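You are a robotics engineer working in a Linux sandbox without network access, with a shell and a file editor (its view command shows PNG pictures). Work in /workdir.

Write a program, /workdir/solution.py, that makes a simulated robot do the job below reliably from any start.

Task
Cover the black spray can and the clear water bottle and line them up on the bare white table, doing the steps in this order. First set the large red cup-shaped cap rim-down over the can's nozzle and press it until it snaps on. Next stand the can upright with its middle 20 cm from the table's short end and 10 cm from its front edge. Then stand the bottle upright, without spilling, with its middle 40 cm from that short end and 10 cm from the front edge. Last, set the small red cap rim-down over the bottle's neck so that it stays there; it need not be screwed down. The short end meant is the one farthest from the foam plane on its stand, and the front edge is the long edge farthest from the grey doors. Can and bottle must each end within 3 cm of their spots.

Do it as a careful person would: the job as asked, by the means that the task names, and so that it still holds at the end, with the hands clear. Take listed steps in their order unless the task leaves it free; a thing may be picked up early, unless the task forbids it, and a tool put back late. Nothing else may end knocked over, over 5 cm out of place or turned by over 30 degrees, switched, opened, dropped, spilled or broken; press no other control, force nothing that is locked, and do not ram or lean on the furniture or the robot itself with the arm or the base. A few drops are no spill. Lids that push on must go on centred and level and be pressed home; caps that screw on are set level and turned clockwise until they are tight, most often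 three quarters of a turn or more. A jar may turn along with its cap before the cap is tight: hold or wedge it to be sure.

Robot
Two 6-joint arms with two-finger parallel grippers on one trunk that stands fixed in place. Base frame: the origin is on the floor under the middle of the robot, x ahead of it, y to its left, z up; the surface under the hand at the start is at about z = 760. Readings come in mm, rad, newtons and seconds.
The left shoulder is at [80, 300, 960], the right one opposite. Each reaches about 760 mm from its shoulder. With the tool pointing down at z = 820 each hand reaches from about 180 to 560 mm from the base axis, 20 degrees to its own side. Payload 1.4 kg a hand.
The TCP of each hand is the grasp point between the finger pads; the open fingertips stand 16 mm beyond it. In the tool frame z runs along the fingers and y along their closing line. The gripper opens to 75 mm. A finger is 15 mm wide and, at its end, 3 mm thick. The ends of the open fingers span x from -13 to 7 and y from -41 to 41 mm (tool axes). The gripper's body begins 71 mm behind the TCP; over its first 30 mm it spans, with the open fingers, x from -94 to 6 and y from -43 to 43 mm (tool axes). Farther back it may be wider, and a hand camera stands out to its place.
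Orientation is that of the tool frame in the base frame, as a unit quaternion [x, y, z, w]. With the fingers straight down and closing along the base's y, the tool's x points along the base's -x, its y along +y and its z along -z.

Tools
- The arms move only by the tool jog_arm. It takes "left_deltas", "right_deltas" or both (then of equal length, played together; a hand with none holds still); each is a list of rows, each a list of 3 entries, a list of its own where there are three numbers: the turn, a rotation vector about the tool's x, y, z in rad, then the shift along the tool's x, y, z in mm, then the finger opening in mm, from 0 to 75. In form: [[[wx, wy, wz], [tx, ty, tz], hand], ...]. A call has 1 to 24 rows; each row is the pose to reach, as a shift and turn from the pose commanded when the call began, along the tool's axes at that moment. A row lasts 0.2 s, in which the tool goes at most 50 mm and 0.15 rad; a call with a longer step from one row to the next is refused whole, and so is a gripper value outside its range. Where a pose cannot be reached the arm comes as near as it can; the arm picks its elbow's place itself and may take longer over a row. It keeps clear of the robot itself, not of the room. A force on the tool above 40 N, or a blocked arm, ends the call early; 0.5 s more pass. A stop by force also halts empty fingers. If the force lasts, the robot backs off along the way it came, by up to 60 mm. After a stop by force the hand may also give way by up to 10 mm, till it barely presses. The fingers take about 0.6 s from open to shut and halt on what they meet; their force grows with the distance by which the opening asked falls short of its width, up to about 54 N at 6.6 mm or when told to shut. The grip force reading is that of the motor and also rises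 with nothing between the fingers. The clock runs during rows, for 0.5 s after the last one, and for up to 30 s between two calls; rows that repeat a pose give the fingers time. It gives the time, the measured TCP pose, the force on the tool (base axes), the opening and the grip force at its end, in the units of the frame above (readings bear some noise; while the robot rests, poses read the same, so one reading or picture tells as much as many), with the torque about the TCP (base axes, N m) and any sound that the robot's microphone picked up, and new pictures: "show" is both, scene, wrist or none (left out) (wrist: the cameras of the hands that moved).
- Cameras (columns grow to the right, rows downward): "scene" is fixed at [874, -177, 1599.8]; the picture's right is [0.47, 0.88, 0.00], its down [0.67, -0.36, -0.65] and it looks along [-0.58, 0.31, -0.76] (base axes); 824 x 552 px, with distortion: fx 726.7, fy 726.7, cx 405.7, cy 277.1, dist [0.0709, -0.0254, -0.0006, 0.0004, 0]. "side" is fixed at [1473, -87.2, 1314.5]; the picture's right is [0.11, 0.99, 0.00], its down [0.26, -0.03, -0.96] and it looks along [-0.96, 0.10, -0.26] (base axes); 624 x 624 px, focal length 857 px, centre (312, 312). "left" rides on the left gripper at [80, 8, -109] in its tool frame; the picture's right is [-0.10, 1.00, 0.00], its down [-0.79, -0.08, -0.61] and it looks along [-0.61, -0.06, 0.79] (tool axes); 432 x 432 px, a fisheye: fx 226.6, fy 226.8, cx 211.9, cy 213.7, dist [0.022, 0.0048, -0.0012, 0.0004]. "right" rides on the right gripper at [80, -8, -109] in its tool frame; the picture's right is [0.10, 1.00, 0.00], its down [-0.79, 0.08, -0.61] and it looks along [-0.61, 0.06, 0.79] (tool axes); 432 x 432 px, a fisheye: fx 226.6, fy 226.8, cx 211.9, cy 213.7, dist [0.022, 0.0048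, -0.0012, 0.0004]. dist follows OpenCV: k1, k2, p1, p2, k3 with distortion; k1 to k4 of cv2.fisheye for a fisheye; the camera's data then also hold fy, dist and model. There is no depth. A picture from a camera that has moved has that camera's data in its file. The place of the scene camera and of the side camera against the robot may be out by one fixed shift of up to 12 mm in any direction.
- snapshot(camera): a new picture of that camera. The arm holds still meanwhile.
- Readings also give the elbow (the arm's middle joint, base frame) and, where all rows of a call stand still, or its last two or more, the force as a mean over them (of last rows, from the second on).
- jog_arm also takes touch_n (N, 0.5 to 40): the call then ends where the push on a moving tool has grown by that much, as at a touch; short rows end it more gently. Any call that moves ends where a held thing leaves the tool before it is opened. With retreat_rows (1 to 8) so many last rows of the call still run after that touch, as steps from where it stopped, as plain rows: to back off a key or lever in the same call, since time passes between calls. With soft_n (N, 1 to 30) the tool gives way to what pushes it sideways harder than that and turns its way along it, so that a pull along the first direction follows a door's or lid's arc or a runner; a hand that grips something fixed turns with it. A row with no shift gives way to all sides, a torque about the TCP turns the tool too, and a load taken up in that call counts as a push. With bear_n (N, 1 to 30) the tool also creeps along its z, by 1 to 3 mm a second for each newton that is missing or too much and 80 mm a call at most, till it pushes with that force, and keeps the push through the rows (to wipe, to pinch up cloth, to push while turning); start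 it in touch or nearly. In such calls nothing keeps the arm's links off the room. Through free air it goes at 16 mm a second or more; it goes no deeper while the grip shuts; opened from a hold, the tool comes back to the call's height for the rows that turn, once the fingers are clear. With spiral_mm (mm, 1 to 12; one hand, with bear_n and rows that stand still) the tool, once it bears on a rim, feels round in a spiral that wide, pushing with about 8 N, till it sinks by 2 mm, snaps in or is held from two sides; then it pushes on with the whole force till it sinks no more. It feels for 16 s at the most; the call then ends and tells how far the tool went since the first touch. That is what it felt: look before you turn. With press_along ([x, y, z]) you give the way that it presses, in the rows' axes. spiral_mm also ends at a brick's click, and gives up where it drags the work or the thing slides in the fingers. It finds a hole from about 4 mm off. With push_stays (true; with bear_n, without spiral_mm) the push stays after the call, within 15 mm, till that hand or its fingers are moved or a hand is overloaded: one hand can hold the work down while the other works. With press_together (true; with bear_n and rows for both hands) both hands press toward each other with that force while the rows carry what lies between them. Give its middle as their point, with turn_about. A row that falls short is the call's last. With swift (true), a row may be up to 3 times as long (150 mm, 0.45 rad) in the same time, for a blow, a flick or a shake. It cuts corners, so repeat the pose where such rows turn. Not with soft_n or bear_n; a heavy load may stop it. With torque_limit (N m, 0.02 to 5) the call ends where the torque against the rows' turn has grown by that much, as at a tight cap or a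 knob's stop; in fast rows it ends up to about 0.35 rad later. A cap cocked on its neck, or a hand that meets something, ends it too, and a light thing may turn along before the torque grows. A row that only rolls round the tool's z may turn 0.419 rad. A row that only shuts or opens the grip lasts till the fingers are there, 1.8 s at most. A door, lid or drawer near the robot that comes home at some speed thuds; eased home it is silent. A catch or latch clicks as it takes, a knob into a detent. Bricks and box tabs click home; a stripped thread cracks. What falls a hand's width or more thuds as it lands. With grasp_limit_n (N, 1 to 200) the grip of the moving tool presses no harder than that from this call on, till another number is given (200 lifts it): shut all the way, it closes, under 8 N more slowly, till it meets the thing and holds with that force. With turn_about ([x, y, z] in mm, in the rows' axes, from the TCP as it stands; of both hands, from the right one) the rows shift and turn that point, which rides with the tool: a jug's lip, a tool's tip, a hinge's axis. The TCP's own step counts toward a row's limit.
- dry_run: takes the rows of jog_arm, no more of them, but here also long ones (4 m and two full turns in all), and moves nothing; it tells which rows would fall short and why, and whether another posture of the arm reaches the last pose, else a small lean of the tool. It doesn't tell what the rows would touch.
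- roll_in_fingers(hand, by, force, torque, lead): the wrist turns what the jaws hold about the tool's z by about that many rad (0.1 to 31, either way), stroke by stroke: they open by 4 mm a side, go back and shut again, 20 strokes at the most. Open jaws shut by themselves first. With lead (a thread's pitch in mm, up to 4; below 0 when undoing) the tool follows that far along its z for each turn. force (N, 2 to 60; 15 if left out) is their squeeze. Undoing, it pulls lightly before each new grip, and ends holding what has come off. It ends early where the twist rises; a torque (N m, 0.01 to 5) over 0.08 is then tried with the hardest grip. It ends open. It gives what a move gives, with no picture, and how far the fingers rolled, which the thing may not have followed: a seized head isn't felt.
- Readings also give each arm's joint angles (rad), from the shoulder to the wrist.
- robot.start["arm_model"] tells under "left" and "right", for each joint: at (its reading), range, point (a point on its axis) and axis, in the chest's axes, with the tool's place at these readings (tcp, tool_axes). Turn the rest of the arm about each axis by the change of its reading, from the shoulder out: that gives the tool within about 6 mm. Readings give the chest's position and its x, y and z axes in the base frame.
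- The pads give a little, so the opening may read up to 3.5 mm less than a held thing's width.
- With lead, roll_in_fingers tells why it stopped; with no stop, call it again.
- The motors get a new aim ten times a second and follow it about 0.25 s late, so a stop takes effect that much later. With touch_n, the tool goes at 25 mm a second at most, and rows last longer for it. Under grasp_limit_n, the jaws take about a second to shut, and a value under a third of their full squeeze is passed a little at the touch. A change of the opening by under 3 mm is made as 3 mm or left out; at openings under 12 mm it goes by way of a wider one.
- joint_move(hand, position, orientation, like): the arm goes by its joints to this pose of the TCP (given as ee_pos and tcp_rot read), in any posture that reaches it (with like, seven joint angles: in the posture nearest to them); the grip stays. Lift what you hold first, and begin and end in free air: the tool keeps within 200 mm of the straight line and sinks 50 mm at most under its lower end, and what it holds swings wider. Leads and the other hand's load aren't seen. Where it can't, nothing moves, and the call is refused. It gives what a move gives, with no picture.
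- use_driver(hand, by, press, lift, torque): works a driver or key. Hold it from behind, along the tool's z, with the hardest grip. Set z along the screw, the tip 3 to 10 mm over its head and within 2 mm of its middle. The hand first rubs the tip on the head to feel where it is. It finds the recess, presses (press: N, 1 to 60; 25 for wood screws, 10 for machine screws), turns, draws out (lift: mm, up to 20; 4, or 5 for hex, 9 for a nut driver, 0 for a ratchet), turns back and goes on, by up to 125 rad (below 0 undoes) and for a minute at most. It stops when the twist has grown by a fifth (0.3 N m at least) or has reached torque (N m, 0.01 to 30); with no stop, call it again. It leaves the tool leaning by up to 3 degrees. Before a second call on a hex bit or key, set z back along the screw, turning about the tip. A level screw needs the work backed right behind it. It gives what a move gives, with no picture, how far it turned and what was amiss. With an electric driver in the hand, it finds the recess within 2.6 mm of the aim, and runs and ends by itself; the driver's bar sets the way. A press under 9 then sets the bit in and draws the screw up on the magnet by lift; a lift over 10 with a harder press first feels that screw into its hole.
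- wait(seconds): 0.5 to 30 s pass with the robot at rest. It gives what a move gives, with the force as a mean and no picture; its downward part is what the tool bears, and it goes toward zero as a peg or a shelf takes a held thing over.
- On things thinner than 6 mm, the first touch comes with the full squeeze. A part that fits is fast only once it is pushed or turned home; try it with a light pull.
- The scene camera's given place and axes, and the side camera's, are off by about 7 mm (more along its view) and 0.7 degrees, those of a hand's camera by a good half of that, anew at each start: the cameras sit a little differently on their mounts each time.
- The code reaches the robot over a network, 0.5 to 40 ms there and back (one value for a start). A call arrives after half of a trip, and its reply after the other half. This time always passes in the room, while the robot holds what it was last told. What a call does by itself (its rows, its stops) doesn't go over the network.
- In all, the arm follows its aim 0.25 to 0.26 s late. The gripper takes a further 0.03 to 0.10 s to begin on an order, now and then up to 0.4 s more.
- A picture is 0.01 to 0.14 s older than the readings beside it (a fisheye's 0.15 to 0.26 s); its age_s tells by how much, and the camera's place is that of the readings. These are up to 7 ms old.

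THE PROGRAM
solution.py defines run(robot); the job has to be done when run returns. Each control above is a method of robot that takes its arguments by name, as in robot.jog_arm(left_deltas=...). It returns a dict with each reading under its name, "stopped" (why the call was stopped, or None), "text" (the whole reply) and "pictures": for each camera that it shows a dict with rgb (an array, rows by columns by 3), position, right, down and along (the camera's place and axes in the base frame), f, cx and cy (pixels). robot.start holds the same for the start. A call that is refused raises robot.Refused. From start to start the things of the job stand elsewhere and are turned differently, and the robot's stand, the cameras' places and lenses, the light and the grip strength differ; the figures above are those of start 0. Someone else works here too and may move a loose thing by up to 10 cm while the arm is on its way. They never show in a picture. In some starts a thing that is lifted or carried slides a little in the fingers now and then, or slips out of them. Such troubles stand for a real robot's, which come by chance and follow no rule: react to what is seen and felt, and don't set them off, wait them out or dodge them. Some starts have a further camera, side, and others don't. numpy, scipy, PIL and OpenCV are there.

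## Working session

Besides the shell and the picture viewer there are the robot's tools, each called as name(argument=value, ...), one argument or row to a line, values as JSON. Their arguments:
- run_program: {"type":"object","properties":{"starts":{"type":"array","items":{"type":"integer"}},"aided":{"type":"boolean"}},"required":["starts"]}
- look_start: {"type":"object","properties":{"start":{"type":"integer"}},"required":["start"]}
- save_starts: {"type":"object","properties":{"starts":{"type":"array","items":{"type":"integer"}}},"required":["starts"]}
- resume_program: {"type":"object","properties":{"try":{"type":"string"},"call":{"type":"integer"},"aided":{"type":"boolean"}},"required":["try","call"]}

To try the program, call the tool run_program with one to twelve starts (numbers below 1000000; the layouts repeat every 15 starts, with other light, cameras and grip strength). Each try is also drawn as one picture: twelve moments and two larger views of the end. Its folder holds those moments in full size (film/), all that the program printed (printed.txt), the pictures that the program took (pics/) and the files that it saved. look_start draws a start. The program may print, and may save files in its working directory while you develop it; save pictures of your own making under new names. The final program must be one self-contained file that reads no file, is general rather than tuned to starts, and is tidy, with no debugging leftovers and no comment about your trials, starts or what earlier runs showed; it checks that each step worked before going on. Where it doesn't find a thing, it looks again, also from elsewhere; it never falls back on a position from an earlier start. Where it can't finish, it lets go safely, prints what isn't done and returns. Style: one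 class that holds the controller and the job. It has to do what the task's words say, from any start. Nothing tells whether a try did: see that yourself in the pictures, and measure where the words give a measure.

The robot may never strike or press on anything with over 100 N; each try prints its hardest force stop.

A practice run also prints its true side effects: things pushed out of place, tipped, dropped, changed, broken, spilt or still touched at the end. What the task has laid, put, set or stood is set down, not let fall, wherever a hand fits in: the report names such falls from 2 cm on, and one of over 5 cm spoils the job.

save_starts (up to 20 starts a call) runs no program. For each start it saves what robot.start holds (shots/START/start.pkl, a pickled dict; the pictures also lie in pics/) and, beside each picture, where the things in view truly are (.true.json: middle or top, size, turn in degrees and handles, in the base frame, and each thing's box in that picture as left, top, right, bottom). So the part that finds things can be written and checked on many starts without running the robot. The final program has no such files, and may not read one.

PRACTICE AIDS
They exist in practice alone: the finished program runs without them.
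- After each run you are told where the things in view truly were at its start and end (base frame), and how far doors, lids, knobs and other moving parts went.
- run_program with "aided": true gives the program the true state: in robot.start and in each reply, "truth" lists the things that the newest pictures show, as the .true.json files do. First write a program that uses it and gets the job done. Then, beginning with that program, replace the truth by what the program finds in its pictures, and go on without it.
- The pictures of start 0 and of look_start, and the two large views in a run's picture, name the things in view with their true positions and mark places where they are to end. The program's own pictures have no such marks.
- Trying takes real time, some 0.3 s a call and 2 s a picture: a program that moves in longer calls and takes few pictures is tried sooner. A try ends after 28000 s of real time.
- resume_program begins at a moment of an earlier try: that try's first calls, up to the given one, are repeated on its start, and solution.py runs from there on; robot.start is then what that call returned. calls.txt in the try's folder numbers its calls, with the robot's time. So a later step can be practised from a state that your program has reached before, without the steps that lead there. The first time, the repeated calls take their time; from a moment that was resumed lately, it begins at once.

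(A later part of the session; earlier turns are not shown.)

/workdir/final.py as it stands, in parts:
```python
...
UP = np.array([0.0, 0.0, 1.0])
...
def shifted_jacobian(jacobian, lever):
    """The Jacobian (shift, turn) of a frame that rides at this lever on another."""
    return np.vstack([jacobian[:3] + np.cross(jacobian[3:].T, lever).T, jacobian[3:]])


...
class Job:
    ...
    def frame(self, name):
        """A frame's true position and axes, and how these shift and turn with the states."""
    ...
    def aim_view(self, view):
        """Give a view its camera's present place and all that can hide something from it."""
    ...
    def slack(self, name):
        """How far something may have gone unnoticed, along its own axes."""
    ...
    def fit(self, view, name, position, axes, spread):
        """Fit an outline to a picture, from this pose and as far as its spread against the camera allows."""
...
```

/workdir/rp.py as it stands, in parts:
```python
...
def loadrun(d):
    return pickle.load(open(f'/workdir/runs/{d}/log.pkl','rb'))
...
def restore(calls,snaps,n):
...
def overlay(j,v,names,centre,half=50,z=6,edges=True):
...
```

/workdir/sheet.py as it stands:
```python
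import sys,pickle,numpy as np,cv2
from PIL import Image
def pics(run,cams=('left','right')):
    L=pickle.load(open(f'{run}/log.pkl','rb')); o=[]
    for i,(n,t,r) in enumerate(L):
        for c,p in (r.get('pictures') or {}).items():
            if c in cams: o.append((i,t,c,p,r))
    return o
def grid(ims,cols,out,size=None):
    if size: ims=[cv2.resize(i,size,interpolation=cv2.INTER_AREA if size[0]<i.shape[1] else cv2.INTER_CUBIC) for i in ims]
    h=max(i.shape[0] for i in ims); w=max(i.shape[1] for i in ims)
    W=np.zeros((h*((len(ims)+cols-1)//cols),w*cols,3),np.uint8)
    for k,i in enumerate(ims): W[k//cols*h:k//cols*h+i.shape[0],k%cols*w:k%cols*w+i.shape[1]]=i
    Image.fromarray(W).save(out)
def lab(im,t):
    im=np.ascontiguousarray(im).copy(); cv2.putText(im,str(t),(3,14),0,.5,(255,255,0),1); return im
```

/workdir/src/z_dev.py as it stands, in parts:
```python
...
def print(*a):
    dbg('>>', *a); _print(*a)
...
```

```bash
cd /workdir; cat src/f_job.py
```

```text
    # ----------------------------------------------------------------------------------- handling

    def grips(self, hand):
        """Whether the fingers are on the held thing, and its weight is felt where it should hang."""
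        arm = self.arms[hand]
        thing = self.things[arm.held]
        should_hang = thing.weight > 0 and self.foot(arm.held)[2] > TABLE_Z + 6
        return (thing.widths[0] <= arm.width <= thing.widths[1]
                and not (should_hang and self.felt_load(hand) < 0.4 * thing.weight))

    def check_grip(self, hand):
        if self.arms[hand].held and not self.grips(hand):
            raise RuntimeError(f"the {self.arms[hand].held} has slipped")

    def pick(self, plan):
        """Go to a thing, steer the open fingers round it by the hand's camera, and grip it."""
        name, hand, thing = plan.name, plan.hand, self.things[plan.name]
        pose = plan.pick.copy()
        self.travel(hand, backed_off(pose, APPROACH), thing.opening)
        for distance in (APPROACH / 2, 0, 0):
            self.watch(name, hand)
            self.check_places({name: plan.start})
            pose[:2] = plan.pick[:2] + (self.foot(name) - plan.start)[:2]
            way = np.linspace(self.arms[hand].pose, backed_off(pose, distance), 4)
            if self.gaps(hand, way, thing.opening, self.layout(), None, (name,)).min() < 2:
                raise RuntimeError(f"the way to the {name} is not free")
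            self.settle(hand, backed_off(pose, distance), 1.5, 70)
        self.set_fingers(hand, 0, grasp_limit_n=thing.squeeze)
        self.arms[hand].held, self.arms[hand].taken_from = name, plan.start
        self.set_place(name, hand, *self.frame(name)[:2], pose_sigma((2.5, 2.5, 1.5), 1))
        self.check_grip(hand)

    def upright_pose(self, hand, foot, heading):
        """The pose in which the held thing stands upright with its foot here, or as nearly so as can be reached."""
        arm = self.arms[hand]
        place, axes = self.placement(arm.held)
        x, y, z = TOOL_DOWN @ axes[:, 2]
        upright = np.array([np.arcsin(y), np.arctan2(x, z)])
        for share in (1, 0.6, 0.3, 0):
            pose = np.r_[foot, heading, arm.pose[4:] + share * (upright - arm.pose[4:])]
            pose[:3] -= tool_axes(pose) @ place
            if self.reaches(hand, pose, arm.load, 0.02):
                break
        return pose

    def hold_at(self, hand, foot, heading, tolerance, speed=60):
        """Bring the held thing upright to a place."""
        weight = self.things[self.arms[hand].held].weight
        self.settle(hand, self.upright_pose(hand, foot, heading), tolerance, speed, weight)
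        self.check_grip(hand)

    def release(self, hand, height):
        """Let go of a thing that rests at this height, and draw back."""
        arm = self.arms[hand]
        name, foot = arm.held, self.foot(arm.held)
        self.set_fingers(hand, self.things[name].opening)
        arm.held = None
        self.set_place(name, None, np.r_[foot[:2], height], np.eye(3),
                       pose_sigma((4, 4, 0.3), 0.05) if height == TABLE_Z else pose_sigma(3, 2))
        self.glide(hand, backed_off(arm.pose, APPROACH), speed=80)

    def put_down(self, hand, foot, heading):
        """Lower the held thing until the table bears it, let go, and see that it stands."""
        name = self.arms[hand].held
        if self.foot(name)[2] > TABLE_Z + 10:
            self.hold_at(hand, foot + 10 * UP, heading, 3)
            self.look(hand)
        if self.foot(name)[2] > TABLE_Z + 3:
            self.hold_at(hand, foot + 2.5 * UP, heading, 2)
        self.glide(hand, self.upright_pose(hand, foot - 1.5 * UP, heading), 0.0, 50)
        if self.foot(name)[2] > TABLE_Z + 2.5:
            self.settle(hand, self.arms[hand].pose, 2.5, 50)
        self.release(hand, TABLE_Z)
        self.watch(name, hand)

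    def move_thing(self, plan):
        """Carry a thing upright and low over the table to the plan's goal, and stand it there."""
        name, hand, thing, arm = plan.name, plan.hand, self.things[plan.name], self.arms[plan.hand]
        self.pick(plan)
        foot, heading = np.r_[self.foot(name)[:2], TABLE_Z + LIFT], plan.pick[3]
        self.hold_at(hand, foot, heading, 4)
        for _ in range(12):
            self.look(hand, "scene")
            start, goal = plan.pick.copy(), raised(plan.put, LIFT)
            if self.gaps(hand, goal, arm.width, self.layout(), name) < 0:
                raise RuntimeError(f"the place for the {name} is taken")
            if length((foot - plan.goal)[:2]) < 3:
                break
            start[:3], start[3] = foot + thing.grip[1] * UP, heading
            start = backed_off(start, thing.grip[0])
            route = self.route(hand, start, goal, arm.width, self.layout(), name)
            if not route:
                raise RuntimeError(f"no free way for the {name}")
            for pose in strides(start, strides(start, route[0], 150)[0], thing.stride):
                foot, heading = backed_off(pose, -thing.grip[0])[:3] - thing.grip[1] * UP, pose[3]
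                self.hold_at(hand, foot, heading, 6, 90)
        self.put_down(hand, np.r_[foot[:2], TABLE_Z], heading)

    def put_back(self, hand):
        """Lift a cap off what it is over, and set it down where it was taken or else at a spare place."""
        arm = self.arms[hand]
        name, rim, layout = arm.held, self.foot(arm.held), self.layout()
        rises = [foot[2] + self.things[other].body[-1][1] + 12 - rim[2]
                 for other, foot in layout.items() if length((foot - rim)[:2]) < 40]
        self.glide(hand, raised(arm.pose, max([0, *rises])), 0.0, 60)
        self.park(other_hand(hand))
        for foot in [arm.taken_from, *self.spare_places(name)]:
            poses, costs = self.rate_holds(hand, name, foot, layout, 0.0, 30)
            row = np.abs(poses[:, 0, 5] - arm.pose[5]).argmin()
            goal = raised(poses[row, costs[row].argmin()], 30)
            if costs[row].min() < 20 and self.route(hand, arm.pose, goal, arm.width, layout, name):
                self.travel(hand, goal)
                self.put_down(hand, foot, goal[3])
                return
        raise RuntimeError(f"there is no place for the {name}")

    def take_easiest_way(self, planner, action, movable):
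        """Act on the planner's plan, unless it is easier once one of these things stands at a spare place."""
        layout = self.layout()
        plan = planner(layout)
        least, move, hindered = plan.cost if plan else np.inf, None, []
        for name, effort in movable.items():
            if least < effort + 1 or layout[name][2] > TABLE_Z + 30:
                continue
            for place in self.spare_places(name)[:16]:
                then = planner({**layout, name: place})
                if then and then.cost + effort < least:
                    first = self.plan_move(name, layout, place)
                    if not first:
                        hindered.append((then.cost + effort, name, place))
                    elif then.cost + effort + max(first.cost - 4, 0) < least:
                        least, move = then.cost + effort + max(first.cost - 4, 0), first
        if move:
            self.move_thing(move)
        elif plan:
            action(plan)
        elif hindered:
            _, name, place = min(hindered, key=lambda option: option[0])
            self.take_easiest_way(lambda layout: self.plan_move(name, layout, place), self.move_thing,
                                  {other: effort for other, effort in movable.items() if other != name})
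        else:
            raise RuntimeError("there is no way to reach it")

    # ----------------------------------------------------------------------------------- the steps

    def bring_over(self, plan, support, height):
        """Take a cap and hold it over the thing that it goes on, its rim at this height."""
        hand = plan.hand
        self.pick(plan)
        self.glide(hand, raised(self.arms[hand].pose, LIFT), speed=60)
        self.watch(plan.name, hand, "scene")
        self.check_places({support: plan.goal})
        self.travel(hand, self.upright_pose(hand, self.foot(support) + height * UP, plan.put[3]))
        self.watch(support, hand)
        self.check_places({support: plan.goal})

    def cap_can(self, plan):
        """Lower the big cap over the nozzle, and press harder and harder until it snaps on."""
        hand, heading, arm = plan.hand, plan.put[3], self.arms[plan.hand]
        self.bring_over(plan, "can", CAN_TOP + 22)
        for height, tolerance in ((CAN_TOP + 5, 2), (BIG_CAP_SEAT + 18, 1.5), (BIG_CAP_SEAT + 6, 1)):
            foot = self.foot("can")
            self.hold_at(hand, foot + height * UP, heading, tolerance)
            self.watch("can", hand)
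            self.check_places({"can": foot}, 8)
        self.hold_at(hand, self.foot("can") + (BIG_CAP_SEAT + 4) * UP, heading, 1)
        pose, heard = self.upright_pose(hand, self.foot("can") + BIG_CAP_SEAT * UP, heading), ""
        for force in (3, 7, 11, 14, 17, 20, 24):
            heard = self.glide(hand, pose, -force, 60)
            if "snap" in heard or length((self.foot(hand) - pose[:3])[:2]) > 7:
                break
        self.glide(hand, pose, 0.0, 80)
        if "snap" not in heard:
            self.glide(hand, pose, 3.0, 60)
            if self.foot(hand)[2] > pose[2] + 7:
                raise RuntimeError("the big cap comes off under a light pull")
            self.glide(hand, pose, 0.0, 60)
        del self.things["big cap"]
        self.things["can"], arm.held = CAPPED_CAN, "can"
        self.release(hand, TABLE_Z)

    def place_observer(self, hand, target, first_eye):
        """Put this hand's camera where it sees the target from another side than the first eye does."""
        options = product(range(-120, 121, 10), (190, 240, 300), (50, 100), (45, 55, 65), (-25, 0, 25))
        azimuth, distance, above, pitch, squint = np.array(list(options)).T
        ways = spin(2, azimuth * DEG)[..., 0]
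        eyes = target - distance[:, None] * ways + above[:, None] * UP
        poses = np.c_[eyes, (azimuth + squint) * DEG, np.zeros(len(eyes)), pitch * DEG]
        poses[:, :3] -= tool_axes(poses) @ self.placement(hand + " camera")[0]
        swing = poses[:, 3] - self.bearing(hand, poses[:, :3])
        same_side = ways @ unit((target - first_eye) * [1, 1, 0])
        past_fingers = np.minimum(np.arctan2(above, distance) / DEG + pitch - 52, 22)
        cost = 3 * same_side ** 2 + distance / 150 + swing ** 2 + (squint / 50) ** 2 - past_fingers / 10
        usable = self.reaches(hand, poses, 0.0, 0.1)
        poses, cost = poses[usable], cost[usable]
        poses = poses[np.argsort(cost)[:400]]
        poses = poses[self.gaps(hand, poses, 75, self.layout()) > 35]
        if len(poses):
            self.travel(hand, poses[0], 75)

    def neck_offset(self, hand):
        """How the small cap's rim lies to the bottle's mouth.

        turns: those of shoulder, wrist pitch and wrist yaw that bring it there
        miss: by how much it misses the mouth if the shoulder alone lowers it
        """
        bottle, bottle_axes, _ = self.frame("bottle")
        rim, _, jacobian = self.frame("small cap")
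        per_joint = jacobian[:3, self.arms[hand].offsets[[1, 3, 4]]]
        offset = bottle + BOTTLE_TOP * bottle_axes[:, 2] - rim
        return Bag(turns=np.linalg.solve(per_joint, offset), height=-offset[2],
                   miss=length(offset - per_joint[:, 0] * offset[2] / per_joint[2, 0]))

    def nudge(self, hand, turns):
        """Change the commands of single joints; the others stay where friction holds them."""
        arm = self.arms[hand]
        command = arm.aim + arm.trim + turns
        self.send(hand, command[None])
        arm.aim, arm.trim, arm.pose = arm.q, command - arm.q, as_pose(*self.frame(hand)[:2])
        self.check_grip(hand)

    def centre_over_neck(self, hand):
        """Bring the small cap in line with the bottle's mouth by small turns of the wrist."""
        arm = self.arms[hand]
        self.nudge(hand, np.zeros(6))
        for tolerance in np.linspace(0.4, 0.85, 16):
            offset = self.neck_offset(hand)
            if offset.miss < tolerance:
                break
            change = np.zeros(6)
            for joint, turn in zip((3, 4), offset.turns[1:]):
                if abs(turn) > 0.0014:
                    lead = arm.trim[joint] * np.sign(turn)
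                    change[joint] = np.sign(turn) * max(abs(turn) + 0.003 - lead, 0.0015)
            self.nudge(hand, change)

    def lower_by_shoulder(self, hand, height):
        """Lower the small cap's rim towards this height over the bottle's mouth."""
        arm = self.arms[hand]
        most = max(arm.trim[1], 0.01) + 0.012
        for _ in range(5):
            drop = self.neck_offset(hand).height - height
            if drop < 0.8 or arm.trim[1] > most:
                break
            turn = drop / 1000 / -levers(arm, arm.q)[1]
            self.nudge(hand, np.eye(6)[1] * (turn + max(0.007 - arm.trim[1], 0)))

    def cap_bottle(self, plan):
        """Centre the small cap over the neck while both hands' cameras watch, and lower it onto its seat."""
        hand, heading, arm = plan.hand, plan.put[3], self.arms[plan.hand]
        self.bring_over(plan, "bottle", BOTTLE_TOP + 22)
        self.place_observer(other_hand(hand), self.foot("bottle") + BOTTLE_TOP * UP, self.foot(hand + " camera"))
        self.watch("bottle", *self.cameras)
        for _ in range(6):
            self.check_places({"bottle": plan.goal})
            self.hold_at(hand, self.foot("bottle") + (BOTTLE_TOP + 9) * UP, heading, 2)
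            self.nudge(hand, np.zeros(6))
            self.lower_by_shoulder(hand, 4)
            for tolerance in (0.6, 0.7, 0.8, 0.9):
                self.centre_over_neck(hand)
                self.watch("small cap", *HANDS)
                if self.neck_offset(hand).miss < tolerance:
                    break
            self.lower_by_shoulder(hand, -5)
            self.loosen("bottle", pose_sigma(0.1, 0.3))
            self.watch("small cap", *HANDS)
            if self.neck_offset(hand).height < -2:
                break
        else:
            raise RuntimeError("the small cap does not go over the neck")
        seat = self.foot("bottle") + SMALL_CAP_SEAT * UP
        self.hold_at(hand, seat + 3 * UP, heading, 1.5, 30)
        self.glide(hand, self.upright_pose(hand, seat, heading), -1.5, 30)
        self.glide(hand, arm.pose, 0.0, 30)
        self.set_place("bottle", None, np.r_[seat[:2], TABLE_Z], np.eye(3), pose_sigma((3, 3, 0.3), 0.05))
        self.release(hand, seat[2])
        self.watch("small cap", *HANDS)

    # -------------------------------------------------------------------------------- the whole job

    def bottle_is_capped(self):
        cap, axes, _ = self.frame("small cap")
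        return length(cap - self.foot("bottle") - SMALL_CAP_SEAT * UP) < 6 and axes[2, 2] > np.cos(8 * DEG)

    def open_steps(self):
        """The steps that are still to be done, in their order.

        Each has its planner, its action, and the things that may be set aside for it with the effort of that.
        """
        def stands(name):
            return length(self.foot(name) - self.on_table(*SPOTS[name])) < 18

        steps = [("press the big cap onto the can", "big cap" not in self.things, self.plan_big_cap, self.cap_can,
                  {"can": 4, "big cap": 4, "small cap": 6, "bottle": 12}),
                 ("stand the can on its spot", stands("can"), self.plan_can, self.move_thing,
                  {"can": 5, "small cap": 5, "bottle": 12}),
                 ("stand the bottle on its spot", stands("bottle"), self.plan_bottle, self.move_thing,
                  {"small cap": 2.3, "bottle": 12}),
                 ("set the small cap on the bottle", self.bottle_is_capped(), self.plan_small_cap, self.cap_bottle,
                  {"small cap": 3})]
        return {text: way for text, done, *way in steps if not done}

    def survey(self, names):
        """Look at the table, from other poses too, until all of these have been seen. Returns those that have not."""
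        for (pitch, inward), hand in [(REST_VIEW, HANDS[0]), *product(OTHER_VIEWS, HANDS)]:
            self.park(hand, pitch, inward)
            self.look(wanted=names, survey=any(name in EDGES for name in names))
            self.park(hand)
            names = [name for name in names if name not in self.seen]
            if not names:
                break
        return names

    def clear_hands(self):
        """Set down what a hand still holds, and bring both hands to rest."""
        for hand, arm in self.arms.items():
            if not arm.held:
                continue
            foot = self.foot(arm.held)
            if not self.grips(hand):
                self.glide(hand, as_pose(*self.frame(hand)[:2]), 0.0)
                self.release(hand, TABLE_Z)
                self.look()
            elif foot[2] > TABLE_Z + 30:
                self.put_back(hand)
            else:
                self.put_down(hand, np.r_[foot[:2], TABLE_Z], arm.pose[3])
        for hand in HANDS:
            self.park(hand)

    def first_look(self):
        """Study the first pictures. If they hide a thing, lift the hands and look again before moving them aside."""
        self.search(self.study(self.robot.start["pictures"], survey=True))
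        for hand in HANDS:
            self.take_charge(hand)
        hidden = [name for name in self.things if name not in self.located]
        if hidden:
            for hand, arm in self.arms.items():
                self.travel(hand, arm.pose + [0, 0, 140, 0, 0, 25 * DEG], watchful=False)
            self.look(wanted=hidden)

    def run(self):
        """Look at the table and work on the first step that is open, until none is."""
        steps, edges = ["the whole job"], list(EDGES)
        for round_number in range(WORK_ROUNDS + CLEARING_ROUNDS):
            try:
                if round_number == 0:
                    self.first_look()
                self.clear_hands()
                unseen = self.survey([*self.things, *edges])
                if unseen:
                    print("Not found:", ", ".join(unseen))
                    break
                steps, edges = self.open_steps(), []
                if not steps or round_number >= WORK_ROUNDS:
                    break
                self.take_easiest_way(*next(iter(steps.values())))
            except (RuntimeError, np.linalg.LinAlgError, self.robot.Refused) as trouble:
                print("Starting this step again:", trouble)
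        print("Not done: " + "; ".join(steps) if steps else "Done.")


def run(robot):
    Job(robot).run()
```

```bash
cd /workdir; cat src/d_estimate.py
```

```text
class Job:
    """The controller, with what it knows of the scene, and the steps of the job.

    A step that goes wrong raises RuntimeError; the hands are then cleared, and the job goes on
    from what the cameras show.
    """

    def __init__(self, robot):
        self.robot = robot
        self.things = dict(THINGS)
        self.located = set()  # the things and edges that have a place
        self.seen = set()  # those that the latest pictures showed
        self.views = []
        self.state, self.covariance = np.zeros(0), np.zeros((0, 0))
        self.frames, self.arms = {}, {}
        for name in THINGS:
            self.add_frame(name, None, np.zeros(3), np.eye(3), np.zeros(6))
        for name, edge in EDGES.items():
            self.add_frame(name, None, np.r_[np.mean(edge.between, 0), TABLE_Z], spin(2, edge.outward), np.zeros(6))
        for hand in HANDS:
            self.add_arm(hand, robot.start)
        self.cameras = [name for name in ("scene", "side", *HANDS) if name in robot.start["pictures"]]
        for name in self.cameras:
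            self.add_camera(name, robot.start["pictures"][name])
        for hand, arm in self.arms.items():
            # In the starting posture the fingertips lie close to where they are read.
            position, at_tool = self.foot(hand + " base"), self.frame(hand)[2]
            at_tool[:, self.frames[hand].slots] = 0
            sagged = forward(arm, arm.q + self.joint_errors(arm, arm.q, 0))[0]
            self.correct(at_tool[:3] / 2, (position - sagged) / 2)

    # ------------------------------------------------------------------ the filter and its frames

    def add_states(self, mean, sigma):
        slots = np.arange(len(sigma)) + len(self.state)
        self.state = np.r_[self.state, mean]
        self.covariance = np.pad(self.covariance, (0, len(sigma)))
        self.covariance[slots, slots] = np.square(sigma)
        return slots

    def add_frame(self, name, parent, position, axes, sigma):
        """A frame's six states are its shift and turn from this place, along its own axes."""
        self.frames[name] = Bag(parent=parent, position=position, axes=axes, slots=self.add_states(np.zeros(6), sigma))

    def add_arm(self, hand, start):
        """An arm's errors are offsets of its joints, their flexing under load, and the lean of its base."""
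        arm = self.arms[hand] = arm_geometry(start["arm_model"][hand], np.array(start["chest position"]))
        self.read_arm(hand, start)
        arm.home, arm.aim, arm.trim, arm.load = arm.read[0], arm.q, np.zeros(6), 0.0
        arm.command, arm.pose, arm.opening, arm.held = arm.read, as_pose(*arm.read), 75.0, None
        arm.offsets = self.add_states(np.zeros(6), np.array([0.3, 0.45, 0.6, 2.3, 1.5, 2.8]) * DEG)
        arm.flex = self.add_states(np.array([0.04, 0.045, 0.03, 0.28, 0.28, 0.28]) * DEG,
                                   np.array([0.01, 0.015, 0.03, 0.15, 0.15, 0.15]) * DEG)
        self.add_frame(hand + " base", None, arm.home, spin(1, -0.85 * DEG), pose_sigma(20, 0.25))
        self.add_frame(hand, hand + " base", np.array([1.2, 0, -5.0]), np.eye(3), HAND_WANDER)

    def add_camera(self, name, picture):
        position, axes = np.array(picture["position"], float), camera_axes(picture)
        if name in HANDS:
            tcp, tool = self.arms[name].read
            self.add_frame(name + " camera", name, (position - tcp) @ tool, tool.T @ axes,
                           pose_sigma((2, 2.3, 5.5), 0.35))
        else:
            self.add_frame(name + " camera", None, position, axes, pose_sigma((7, 7, 10), 0.6))

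    def read_arm(self, hand, reply):
        arm = self.arms[hand]
        arm.read = np.array(reply[hand + "_ee_pos"], float), Rotation.from_quat(reply[hand + "_tcp_rot"]).as_matrix()
        arm.q, arm.width = inverse(arm, *arm.read), reply[hand + "_grip_width"]

    def joint_errors(self, arm, q, load):
        return self.state[arm.offsets] + self.state[arm.flex] * weight_torques(arm, q, load)

    def placement(self, name):
        """A frame's position and axes in its parent."""
        frame = self.frames[name]
        change = self.state[frame.slots]
        return frame.position + frame.axes @ change[:3], frame.axes @ rotation(change[3:])

    def frame(self, name):
        """A frame's true position and axes, and how these shift and turn with the states."""
        if name is None:
            return np.zeros(3), np.eye(3), np.zeros((6, len(self.state)))
        frame = self.frames[name]
        position, axes, jacobian = self.frame(frame.parent)
        if name in HANDS:
            arm = self.arms[name]
            tcp, tool, points, joint_axes = forward(arm, arm.q + self.joint_errors(arm, arm.q, arm.load))
            per_joint = np.vstack([axes @ np.cross(joint_axes, tcp - points).T, axes @ joint_axes.T])
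            lever = axes @ (tcp - arm.home)
            position, axes, jacobian = position + lever, axes @ tool, shifted_jacobian(jacobian, lever)
            jacobian[:, arm.offsets] += per_joint
            jacobian[:, arm.flex] += per_joint * weight_torques(arm, arm.q, arm.load)
        shift, turn = self.placement(name)
        jacobian = shifted_jacobian(jacobian, axes @ shift)
        jacobian[:, frame.slots] += np.kron(np.eye(2), axes @ frame.axes)
        return position + axes @ shift, axes @ turn, jacobian

    def foot(self, name):
        return self.frame(name)[0]

    def set_place(self, name, parent, position, axes, sigma):
        """Forget where a thing was. The place is in the base frame; the thing then rides on the parent."""
        origin, parent_axes, _ = self.frame(parent)
        frame = self.frames[name]
        frame.parent, frame.position, frame.axes = parent, (position - origin) @ parent_axes, parent_axes.T @ axes
        self.state[frame.slots] = 0
        self.covariance[frame.slots] = self.covariance[:, frame.slots] = 0
        self.loosen(name, sigma)
        self.located.add(name)

    def loosen(self, name, sigma):
        slots = self.frames[name].slots
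        self.covariance[slots, slots] += np.square(sigma)

    def correct(self, jacobian, innovation):
        """The Kalman update for measurements of unit variance."""
        spread = jacobian @ self.covariance
        gain = np.linalg.solve(spread @ jacobian.T + np.eye(len(innovation)), spread).T
        self.state = self.state + gain @ innovation
        self.covariance = self.covariance - (gain @ spread + spread.T @ gain.T) / 2

    def let_wander(self, hand, travelled):
        """The part of a hand's error that the model misses changes as the hand moves."""
        slots, kept = self.frames[hand].slots, np.exp(-travelled / 150)
        self.state[slots] *= kept
        self.covariance[slots] *= kept
        self.covariance[:, slots] *= kept
        self.loosen(hand, HAND_WANDER * np.sqrt(1 - kept ** 2))

    # ------------------------------------------------------------------------------------- seeing

    def aim_view(self, view):
        """Give a view its camera's present place and all that can hide something from it."""
        view.position, view.axes, view.jacobian = self.frame(view.name + " camera")
        view.hands = {}
        for hand, arm in self.arms.items():
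            position, axes, _ = self.frame(hand)
            centres, radii = arm_spheres(arm, inverse(arm, position, axes), arm.width)
            first = FINGER_COUNT + (len(HAND_SPHERES) if hand == view.name else 4)
            view.hands[hand] = position, axes, hand_solids(arm.width), centres[first:], radii[first:]
        view.bodies = {name: (self.foot(name), self.things[name].body) for name in self.things if name in self.located}

    def in_sight(self, view, name, place, points):
        """Which points of something at this place are hidden by no arm and by no thing that stands beside it."""
        hidden = np.zeros(len(points), bool)
        for hand, (position, axes, solids, centres, radii) in view.hands.items():
            if hand != name:
                hidden |= behind_spheres(view.position, points, centres, radii)
                for planes in solids:
                    hidden |= behind_solid((view.position - position) @ axes, (points - position) @ axes, planes, 1.0)
        for other, (foot, body) in view.bodies.items():
            if other != name and length((foot - place)[:2]) > 25:
                for radius, top in body:
                    hidden |= behind_cylinder(view.position, points, foot, radius, top)
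        return ~hidden

    def outline(self, view, name, position, axes):
        """The visible part of an outline in pixels, and how it moves as the thing shifts and turns."""
        eye = (view.position - position) @ axes
        if name in HANDS:
            pieces = finger_outline(self.arms[name].width, eye)
        elif name in EDGES:
            pieces = edge_outline(EDGES[name], eye)
        else:
            shows_ring = name == "bottle" and view.focal[0] > NECK_RING_SCALE * length(eye - SMALL_CAP_SEAT * UP)
            pieces = round_outline(NECK_RING * int(shows_ring) + self.things[name].outline, eye, view.focal[0])
        arms, normals = (np.vstack([piece[i] for piece in pieces]) @ axes.T for i in (0, 1))
        numbers = np.repeat(np.arange(len(pieces)), [len(piece[0]) for piece in pieces])
        pixels, visible = project(view, position + arms)
        visible[visible] = self.in_sight(view, name, position, position + arms[visible])
        if visible.sum() < 8:
            return None
        arms, normals, numbers, pixels = arms[visible], normals[visible], numbers[visible], pixels[visible]
        per_mm = np.moveaxis(project(view, position + arms + 0.1 * np.eye(3)[:, None])[0] - pixels, 0, 2) / 0.1
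        along = np.einsum("nij,nj->ni", per_mm, np.cross(normals, position + arms - view.position))
        across, outward = unit(along[:, ::-1] * [1, -1]), np.einsum("nij,nj->ni", per_mm, normals)
        scale = (across * outward).sum(1)
        return Bag(pixels=pixels, normals=across * np.sign(scale)[:, None], scale=np.abs(scale), numbers=numbers,
                   motion=np.concatenate([per_mm, np.cross(arms[:, None], per_mm)], 2), share=visible.mean(),
                   colours=np.array([piece[2] for piece in pieces])[numbers])

    def slack(self, name):
        """How far something may have gone unnoticed, along its own axes."""
        if name in HANDS:
            return pose_sigma(0.5, 0.1)
        if name in EDGES:
            return np.array([4, 0.1, 0.5, 1e-4, 1e-4, 0.5 * DEG])
        if self.frames[name].parent is None and self.foot(name)[2] < TABLE_Z + 10:
            return pose_sigma((4, 4, 0.3), 0.05)
        return pose_sigma(3, 3)

    def fit(self, view, name, position, axes, spread):
        """Fit an outline to a picture, from this pose and as far as its spread against the camera allows."""
        model = self.outline(view, name, position, axes)
        if model is None:
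            return None
        score, change = best_overlay(view, model, spread)
        result = Bag(share=model.share, quality=0.0, vivid=0.0, hits=0)
        prior = np.linalg.inv(spread + 1e-10 * np.eye(6))
        for reach in (5, 3, 2, 2):
            result.position, result.axes = position + change[:3], rotation(change[3:]) @ axes
            model = self.outline(view, name, result.position, result.axes)
            if model is None or score < 0.2:
                return result
            offsets, found = find_edges(view, model, reach)
            slopes, step = np.einsum("ni,nij->nj", model.normals, model.motion), np.zeros(6)
            for width in (1, 0.5, 0.3, 0.25, 0.25):
                weighted = slopes.T * 3 * found / (1 + ((offsets - slopes @ step) / (width * reach)) ** 2) ** 2
                step = np.linalg.solve(weighted @ slopes + prior, weighted @ offsets - prior @ change)
            change = change + step
        good = found & (np.abs(offsets - slopes @ step) < (1.5 if name in EDGES else 0.9))
        by_colour = [good[model.colours == c].mean() for c in set(model.colours) if (model.colours == c).sum() >= 6]
        result.quality, result.hits = min([good.mean()] + [share + 0.35 for share in by_colour]), good.sum()
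        vivid = good[model.colours != "dark"]
        result.vivid = vivid.mean() if len(vivid) >= 12 else result.quality
        if result.hits >= 8:
            # Each colour and each piece of an outline has an error of its own, on top of that of each point.
            together = 0.12 + (2.0 if name in EDGES else 0.1) * model.scale[good]
            noise = ((model.numbers[good, None] == model.numbers[good]) * np.outer(together, together)
                     + 0.08 ** 2 * model.normals[good] @ model.normals[good].T
                     + 0.35 ** 2 * (model.colours[good, None] == model.colours[good])
                     + (1.5 if name in EDGES else 0.35) ** 2 * np.eye(result.hits))
            basis, result.slopes = np.linalg.qr(np.linalg.solve(np.linalg.cholesky(noise), slopes[good]))
            result.offsets = basis.T @ np.linalg.solve(np.linalg.cholesky(noise), offsets[good])
        return result

    def absorb(self, view, name, fit):
        """Update the filter with a fit. What disagrees with it has moved, so its place is loosened."""
        state = self.state
        for last in (False, False, True):
            position, axes, jacobian = self.frame(name)
            eye, eye_axes, eye_jacobian = self.frame(view.name + " camera")
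            back = view.axes @ eye_axes.T
            gap = np.r_[fit.position - view.position - back @ (position - eye),
                        rotation_vector(fit.axes @ axes.T @ back.T)]
            slopes = fit.slopes @ np.kron(np.eye(2), back) @ (jacobian - shifted_jacobian(eye_jacobian, position - eye))
            innovation = fit.offsets + fit.slopes @ gap + slopes @ (self.state - state)
            weighted = np.linalg.solve(slopes @ self.covariance @ slopes.T + np.eye(6), innovation)
            if last:
                self.state = state
                self.correct(slopes, innovation)
            elif innovation @ weighted > 25 and name not in HANDS:
                self.loosen(name, self.slack(name))
            else:
                self.state = state + self.covariance @ slopes.T @ weighted

    def track(self, view, name):
        """Look for something where it should be: True if it is there, False if not, None if the picture can't tell."""
        self.aim_view(view)
        position, axes, jacobian = self.frame(name)
        relative = jacobian - shifted_jacobian(view.jacobian, position - view.position)
        slack = np.kron(np.eye(2), axes) * self.slack(name)
        fit = self.fit(view, name, position, axes, relative @ self.covariance @ relative.T + slack @ slack.T)
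        if fit is not None and (fit.quality >= 0.6 or fit.vivid >= 0.68) and fit.hits >= 10:
            self.absorb(view, name, fit)
            return True
        return False if fit is not None and fit.share > 0.45 and fit.vivid < 0.4 else None

    def likely_places(self, view, name):
        """Places at which something may be, going by the colours of one picture."""
        if name in EDGES:
            return [np.r_[xy, TABLE_Z] for xy in np.linspace(*EDGES[name].between, 9)]
        colour, radius, height = self.things[name].mark
        feet = np.array(list(product(*SEARCH_GRID, [TABLE_Z])))
        pixels, visible = project(view, feet + radius * unit((view.position - feet) * [1, 1, 0]) + height * UP)
        feet = feet[visible & (sample(view.masks[colour], pixels[None])[0] > 0.55)]
        _, cell, counts = np.unique(feet // 45, axis=0, return_inverse=True, return_counts=True)
        return [feet[cell.ravel() == i].mean(0) for i in np.argsort(-counts)[:40]]

    def find(self, name, views):
        """Search the whole table, and take the place on which the pictures agree best."""
        axes = spin(2, EDGES[name].outward) if name in EDGES else np.eye(3)
        sigma = np.array([15, 0.1, 0.5, 1e-4, 1e-4, 1.2 * DEG]) if name in EDGES else pose_sigma((15, 15, 0.3), 0.05)
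        own = np.kron(np.eye(2), axes) * sigma

        def spread(view, position):
            camera = shifted_jacobian(view.jacobian, position - view.position)
            return camera @ self.covariance @ camera.T + own @ own.T

        def support(view, position):
            fit = self.fit(view, name, position, axes, spread(view, position))
            return 0 if fit is None else fit.share * np.sqrt(fit.hits + 10) * (fit.quality - 0.45)

        places = []
        for view in views:
            self.aim_view(view)
            models = [(self.outline(view, name, place, axes), place) for place in self.likely_places(view, name)]
            ranked = sorted(((best_overlay(view, model, spread(view, place))[0] * model.share ** 0.3, tuple(place))
                             for model, place in models if model is not None), reverse=True)
            for _, place in ranked[:4]:
                fit = self.fit(view, name, np.array(place), axes, spread(view, np.array(place)))
                if fit.quality >= 0.65 and fit.hits >= 12 and (name in EDGES or self.is_vacant(name, fit.position, -8)):
                    places.append(np.r_[fit.position[:2], TABLE_Z])
        places = [place for i, place in enumerate(places) if all(length(place - other) > 10 for other in places[:i])]
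        scores = [sum(support(view, place) for view in views) for place in places]
        if not places or max(scores) < 0.5:
            return False
        self.set_place(name, None, places[np.argmax(scores)], axes, sigma)
        return any([self.track(view, name) for view in views])

    def is_vacant(self, name, foot, margin):
        return all(length((foot - place)[:2]) > self.things[name].body[0][0] + self.things[other].body[0][0] + margin
                   for other, place in self.layout().items() if other != name and place[2] < TABLE_Z + 30)

    def layout(self):
        """Where the things stand that no hand holds."""
        return {name: self.foot(name) for name in self.things
                if name in self.located and self.frames[name].parent is None}

    def study(self, pictures, survey=False):
        """Follow all things in new pictures; a survey takes in the table's edges too. Returns those that are amiss."""
        views = [make_view(name, picture) for name, picture in pictures.items()]
        self.views += views
        for view in views:
            if survey and view.name in HANDS:
                self.track(view, view.name)
        amiss = []
        for name in [*self.things, *EDGES] if survey else self.things:
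            results = [False]
            if name in self.located:
                self.loosen(name, self.slack(name) / 40)
                results = [self.track(view, name) for view in views]
            if True not in results and False in results and self.frames[name].parent is not None:
                self.loosen(name, pose_sigma(6, 6))
                results = [self.track(view, name) for view in views]
            if True in results:
                self.seen.add(name)
            elif False in results:
                amiss.append(name)
        return amiss

    def search(self, names):
        """Search the latest pictures for those of these things that they have not shown yet."""
        for name in dict.fromkeys(names):
            if name not in self.seen and self.frames[name].parent is None and self.find(name, self.views):
                self.seen.add(name)

    def look(self, *cameras, wanted=(), survey=False):
        """Look with these cameras. If something is amiss or is wanted and not seen, use the rest too, and search.

        Returns the things that have left their places and are nowhere to be seen.
        """
        def pictures(names):
            return {name: self.robot.snapshot(camera=name)["pictures"][name] for name in names}

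        self.views, self.seen = [], set()
        amiss = self.study(pictures(cameras), survey) if cameras else []
        if amiss or not cameras or set(wanted) - self.seen:
            amiss += self.study(pictures(name for name in self.cameras if name not in cameras), survey)
            self.search([*amiss, *wanted])
        return [name for name in amiss if name not in self.seen]

    def watch(self, name, *cameras):
        """Look with these cameras, and with all of them if these do not show the thing."""
        self.look(*cameras, wanted=[name])
        if name not in self.seen:
            raise RuntimeError(f"the {name} is not to be seen")

    def check_places(self, places, tolerance=15, gone=()):
        """Make sure that these things were last seen at these places."""
        for name, foot in places.items():
            if name in gone or length((self.foot(name) - foot)[:2]) > tolerance:
                raise RuntimeError(f"the {name} has moved")
```

```bash
cd /workdir; cat pv.py; cat t10.py; cat rp.py; ls runs/025_start71037; ls runs/025_start71037/pics | head -40; sed -n 1,400p runs/025_start71037/log.txt | cut -c1-200 | grep -v " look " | head -80
```

```text
# pv.py RUN n n n ...  -> v/a.png  (call numbers of my log; n:x0,y0,w crops)
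import sys,pickle,cv2,numpy as np
calls,_=pickle.load(open(f'/workdir/runs/{sys.argv[1]}/log.pkl','rb'))
ims=[]
for a in sys.argv[2:]:
    n,*c=a.split(':')
    for cam,p in (calls[int(n)][2].get('pictures') or {}).items():
        im=p['rgb'][...,::-1]
        if c: x,y,w=map(int,c[0].split(',')); im=im[y:y+w,x:x+w]
        s=390/im.shape[0]; im=cv2.resize(im,None,fx=s,fy=s,interpolation=cv2.INTER_CUBIC if s>1 else cv2.INTER_AREA)[:390]
        cv2.putText(im,f'{n} {cam}',(5,20),0,.6,(0,255,255),2); ims.append(im)
rows=[[]]
for im in ims:
    if sum(i.shape[1] for i in rows[-1])+im.shape[1]>1600: rows.append([])
    rows[-1].append(im)
rows=[np.hstack(r) for r in rows]; W=max(r.shape[1] for r in rows)
cv2.imwrite('/workdir/v/a.png',np.vstack([np.pad(r,((0,0),(0,W-r.shape[1]),(0,0))) for r in rows]))
from rp import *
ims=[]
for d,n in (('020_start121',213),('020_start128',135),('020_start124',290),('020_start120',10)):
    calls,snaps=loadrun(d); j,m=restore(calls,snaps,n)
    for v in j.views:
        p,R,J=j.frame('bottle'); rel=J-shifted_jacobian(v.jacobian,p-v.position); sl=np.kron(np.eye(2),R)*j.slack('bottle')
        f=j.fit(v,'bottle',p,R,rel@j.covariance@rel.T+sl@sl.T)
        print(d,m,v.name,f and (round(f.share,2),round(f.quality,2),round(f.vivid,2),f.hits))
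        if f: ims.append(overlay(j,v,['bottle'],p+120*UP,half=65,z=3))
while len(ims)%4: ims.append(ims[0]*0)
cv2.imwrite('v/a.png',np.vstack([np.hstack(ims[i:i+4]) for i in range(0,len(ims),4)])[...,::-1])
# replay helper
import sys,pickle,time
exec(open('/workdir/final.py').read())
from sheet import grid,lab
np.set_printoptions(precision=2,suppress=True,linewidth=190)
import __main__
def loadrun(d):
    return pickle.load(open(f'/workdir/runs/{d}/log.pkl','rb'))
def truth(calls,n):
    T={}
    for name,k,r in calls[:n+1]:
        for t in r.get('truth') or []:
            m={'spray can':'can','water bottle':'bottle'}.get(t['name'],t['name'])
            if m=='lid': m='big cap' if t['size'][0]>50 else 'small cap'
            T[m]=t
    return T
def restore(calls,snaps,n):
    s=[s for s in snaps if s[0]<=n][-1]; j=Job.__new__(Job); vars(j).update(pickle.loads(s[2])); j.robot=None
    if j.things['can'].grip[1]>150: j.things['can']=CAPPED_CAN
    for k in j.things:
        if j.things[k] is not CAPPED_CAN: j.things[k]=THINGS[k]
    pics={}
    for name,k,r in calls[max(0,s[0]-len(s[1])+1):s[0]+1]: pics.update(r.get('pictures') or {})
    j.views=[make_view(k,p) for k,p in pics.items()]
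    for v in j.views: j.aim_view(v); v.rgb=pics[v.name]['rgb']
    return j,s[0]
def overlay(j,v,names,centre,half=50,z=6,edges=True):
    c=project(v,centre[None])[0][0].round().astype(int); x0,y0=c-half
    im=cv2.warpAffine(v.rgb,np.array([[z,0,(-x0+.5)*z-.5],[0,z,(-y0+.5)*z-.5]],float),(2*half*z,2*half*z),flags=cv2.INTER_CUBIC)
    for n in names:
        m=j.outline(v,n,*j.frame(n)[:2])
        if m is None: continue
        off,f=find_edges(v,m,3)
        for p,o,ff,nn in zip(m.pixels,off,f,m.normals):
            cv2.circle(im,tuple(((p-[x0,y0]+.5)*z).astype(int)),2,(0,255,0) if ff else (255,255,0),-1)
            if ff and edges: cv2.circle(im,tuple(((p+o*nn-[x0,y0]+.5)*z).astype(int)),1,(0,255,255),-1)
    return im
def commands(calls,hand):
    """yields (n, q_command, q_measured, reply)"""
    st=calls[0][2]; arm=arm_geometry(st['arm_model'][hand],np.array(st['chest position'])); cmd=None
    for n,(name,k,r) in enumerate(calls):
        if name=='joint_move' and k['hand']==hand: cmd=(np.array(k['position']),Rotation.from_quat(k['orientation']).as_matrix())
        elif name=='jog_arm' and hand+'_deltas' in k:
            w,t,_=k[hand+'_deltas'][-1]; cmd=(cmd[0]+cmd[1]@t,cmd[1]@rotation(w))
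        else: continue
        yield n,inverse(arm,*cmd),inverse(arm,np.array(r[hand+'_ee_pos']),Rotation.from_quat(r[hand+'_tcp_rot']).as_matrix()),r
def spheres(j,v,hand,half=130,z=3,off=(-30,0,-70)):
    p,R,_=j.frame(hand); arm=j.arms[hand]; cs,rs=arm_spheres(arm,inverse(arm,p,R),arm.width)
    c=project(v,(p+R@off)[None])[0][0].round().astype(int); x0,y0=c-half
    im=cv2.warpAffine((255*(v.rgb/255.)**.6).astype(np.uint8),np.array([[z,0,(-x0+.5)*z-.5],[0,z,(-y0+.5)*z-.5]],float),(int(2*half*z),int(2*half*z)),flags=cv2.INTER_CUBIC)
    mask=np.zeros(im.shape[:2],np.uint8)
    for ce,r in zip(cs,rs):
        d=ce-v.position; D=length(d); a=unit(np.cross(d,[.1,.2,1])); b=unit(np.cross(d,a)); t=np.linspace(0,6.28,30)[:,None]
        if D<r*1.2: continue
        ring=ce-d*r*r/D/D+r*np.sqrt(1-r*r/D/D)*(np.cos(t)*a+np.sin(t)*b)
        cv2.fillPoly(mask,[((project(v,ring)[0]-[x0,y0]+.5)*z).astype(np.int32)],255)
    cv2.drawContours(im,cv2.findContours(mask,cv2.RETR_LIST,cv2.CHAIN_APPROX_NONE)[0],-1,(0,255,0),1)
    for q in project(v,p+np.array(list(product((-94,6),(-43,43),(-71,-101))))@R.T)[0]: cv2.circle(im,tuple(((q-[x0,y0]+.5)*z).astype(int)),3,(255,0,255),-1)
    return im
calls.txt
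film
film.png
log.pkl
log.txt
pics
printed.txt
solution.py
000_left.json
000_left.png
000_right.json
000_right.png
000_scene.json
000_scene.png
000_side.json
000_side.png
007_scene.json
007_scene.png
008_left.json
008_left.png
009_right.json
009_right.png
011_left.json
011_left.png
012_scene.json
012_scene.png
014_left.json
014_left.png
015_scene.json
015_scene.png
017_left.json
017_left.png
018_scene.json
018_scene.png
020_left.json
020_left.png
021_scene.json
021_scene.png
022_left.json
022_left.png
026_left.json
026_left.png
031_left.json
031_left.png
037_left.json
037_left.png
038_scene.json
038_scene.png
  0     0   find big cap True [462.7 252.6 760. ]
  0     0   find small cap True [ 415.6 -137.5  760. ]
  0     0   find can True [362.7 188.  759.9]
  0     0   find bottle True [551.4 -19.6 760.2]
  0     0   find front edge True [257.4 -80.  760. ]
  0     0   find short end True [670.1 347.6 760. ]
  8    10 PICK big cap left [459. 253. 797.  -7.   0.  15.] -> [363. 189. 944. -20.   0.  15.] cost 3.57
 32    31 picked w 59.00 miss [ 1.4 -0.5 -0.1]
 36    33 >> Starting this step again: the big cap is not to be seen
 41    39 RELEASE big cap [452.7 253.1 762. ] felt -0.72
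 49    48 PICK big cap left [454. 252. 796.  -7.   0.  15.] -> [363. 189. 944. -20.   0.  15.] cost 4.39
 71    66 picked w 58.80 miss [1.5 0.3 0.3]
 75    67 >> Starting this step again: the big cap is not to be seen
 80    74 RELEASE big cap [450.  251.9 762.4] felt -0.94
 88    82 PICK big cap left [452. 251. 797.  -7.   0.  15.] -> [363. 189. 944. -20.   0.  15.] cost 5.26
111   116 picked w 59.00 miss [ 1.1  1.4 -1.4]
115   117 >> Starting this step again: the big cap is not to be seen
117   120 RELEASE big cap [448.1 251.9 759.7] felt -0.28
125   128 PICK can right [364. 188. 891.  58.   0.  60.] -> [329.  45. 890.  67.   0.  60.] cost 3.51
147   165 picked w 65.30 miss [-0.1  0.3  0.4]
148   167   settle [364. 188. 904.  58.   0.  60.] miss 10.34 load 3.90
151   170   settle [355. 152. 904.  60.   0.  59.] miss 4.91 load 3.90
152   171   settle [347. 116. 904.  63.   0.  59.] miss 3.55 load 3.90
153   173   settle [338.  81. 904.  65.   0.  59.] miss 2.70 load 3.90
154   175   settle [329.  45. 904.  67.   0.  59.] miss 1.69 load 3.90
157   176   settle [329.  45. 901.  67.   1.  60.] miss 2.24 load 3.90
160   178   settle [329.  45. 893.  67.   0.  60.] miss 1.68 load 4.05
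161   181 RELEASE can [329.8  46.  761.2] felt -0.17
168   189 PICK big cap left [448. 253. 797.  -7.   0.  20.] -> [329.  45. 944. -44.   0.  20.] cost 1.39
185   203 picked w 58.80 miss [ 1.3  0.4 -0.5]
217   230   press -3.00 off [-0.6  0.5  2.3]
218   232   press -7.00 off [-1.1  0.1  2. ]
219   233   press -11.00 off [-0.9 -0.2  1.8]
220   234 HEARD/STOP snap None
220   234   press -14.00 off [-0.1  1.1  1.1]
221   236 RELEASE can [329.2  44.2 760.7] felt 0.01
227   243 PICK can left [328.  45. 938. -44.   0.  30.] -> [359. 151. 938. -27.   0.  30.] cost 1.00
240   254 picked w 64.60 miss [0.1 0.9 0.5]
242   256   settle [328.  46. 952. -44.   0.  30.] miss 3.01 load 4.23
245   258   settle [338.  80. 952. -38.   0.  30.] miss 0.72 load 4.23
246   260   settle [349. 115. 952. -32.   0.  30.] miss 0.67 load 4.23
247   262   settle [359. 150. 952. -27.   0.  30.] miss 1.49 load 4.23
250   263   settle [359. 150. 948. -27.   0.  29.] miss 2.26 load 4.23
253   265   settle [360. 150. 941. -27.   0.  29.] miss 1.61 load 4.03
254   267 RELEASE can [360.1 150.4 761. ] felt 0.55
261   273 PICK small cap right [ 415. -140.  782.   24.    0.   30.] -> [ 460. -315.  781.   -2.    0.   30.] cost 0.36
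278   297 picked w 34.10 miss [2.  2.  1.2]
293   310 RELEASE small cap [ 465.2 -315.8  760.4] felt -0.41
300   317 PICK bottle right [551. -13. 996.  30.   0.  50.] -> [360. -50. 995.  40.   0.  50.] cost 2.55
321   336 picked w 27.60 miss [0.8 1.2 0.9]
322   338   settle [ 552.  -12. 1010.   30.    0.   50.] miss 2.09 load 6.80
325   341   settle [ 456.  -31. 1010.   35.    0.   50.] miss 3.33 load 6.80
328   344   settle [ 360.  -49. 1010.   40.    0.   50.] miss 2.07 load 6.80
331   346   settle [ 360.  -50. 1006.   40.    0.   50.] miss 1.81 load 6.80
333   347   settle [360. -49. 998.  40.   0.  50.] miss 1.47 load 6.80
334   349 RELEASE bottle [358.6 -50.9 761.4] felt 0.57
341   356 PICK small cap right [ 461. -317.  782.   -2.    0.   30.] -> [ 354.  -54. 1010.   40.    0.   30.] cost 0.41
361   375 picked w 34.10 miss [-0.4 -0.  -0.5]
392   396 observer [ 281.   33. 1081.  -50.    0.   65.]
397   399   lowering 4 1.93 8.12
398   400   lowered 4 1.88 4.71
403   406   centred 0.20 3.03
405   406   lowering -5 0.15 3.11
406   407   lowered -5 0.44 -5.21
414   415   press -1.50 off [ 0.1 -0.8  1.4]
415   416 RELEASE small cap [358.5 -52.1 989.6] felt -0.43
424   426 >> Done.
424   426 cpu 67.75 pics 203
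```

```bash
cd /workdir; cat > t14.py <<'E'
from rp import *
d='025_start71037'
calls,snaps=loadrun(d)
ims=[]
for n in (35,74,114):
    j,m=restore(calls,snaps,n)
    views=list(j.views)
    j2,m2=restore(calls,snaps,n+1); views+=j2.views
    for v in views:
        j.aim_view(v)
        p,R,J=j.frame('big cap'); rel=J-shifted_jacobian(v.jacobian,p-v.position); sl=np.kron(np.eye(2),R)*j.slack('big cap')
        f=j.fit(v,'big cap',p,R,rel@j.covariance@rel.T+sl@sl.T)
        print(d,m,v.name,f and (round(f.share,2),round(f.quality,2),round(f.vivid,2),f.hits))
        if v.name!='right' or n==35: ims.append(overlay(j,v,['big cap'],p+25*UP,half=(100 if v.name=='left' else 50),z=(2 if v.name=='left' else 4)))
while len(ims)%4: ims.append(ims[0]*0)
cv2.imwrite('v/a.png',np.vstack([np.hstack(ims[i:i+4]) for i in range(0,len(ims),4)])[...,::-1])
E
python t14.py
```

```text
025_start71037 35 left (np.float64(0.83), np.float64(0.54), np.float64(0.54), np.int64(53))
025_start71037 35 scene None
025_start71037 35 right (np.float64(0.31), np.float64(0.89), np.float64(0.89), np.int64(8))
025_start71037 74 left (np.float64(0.82), np.float64(0.52), np.float64(0.52), np.int64(51))
025_start71037 74 scene None
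025_start71037 74 right (np.float64(0.31), np.float64(0.89), np.float64(0.89), np.int64(8))
025_start71037 114 left (np.float64(0.82), np.float64(0.44), np.float64(0.44), np.int64(41))
025_start71037 114 scene None
025_start71037 114 right (np.float64(0.34), np.float64(0.89), np.float64(0.89), np.int64(8))
```

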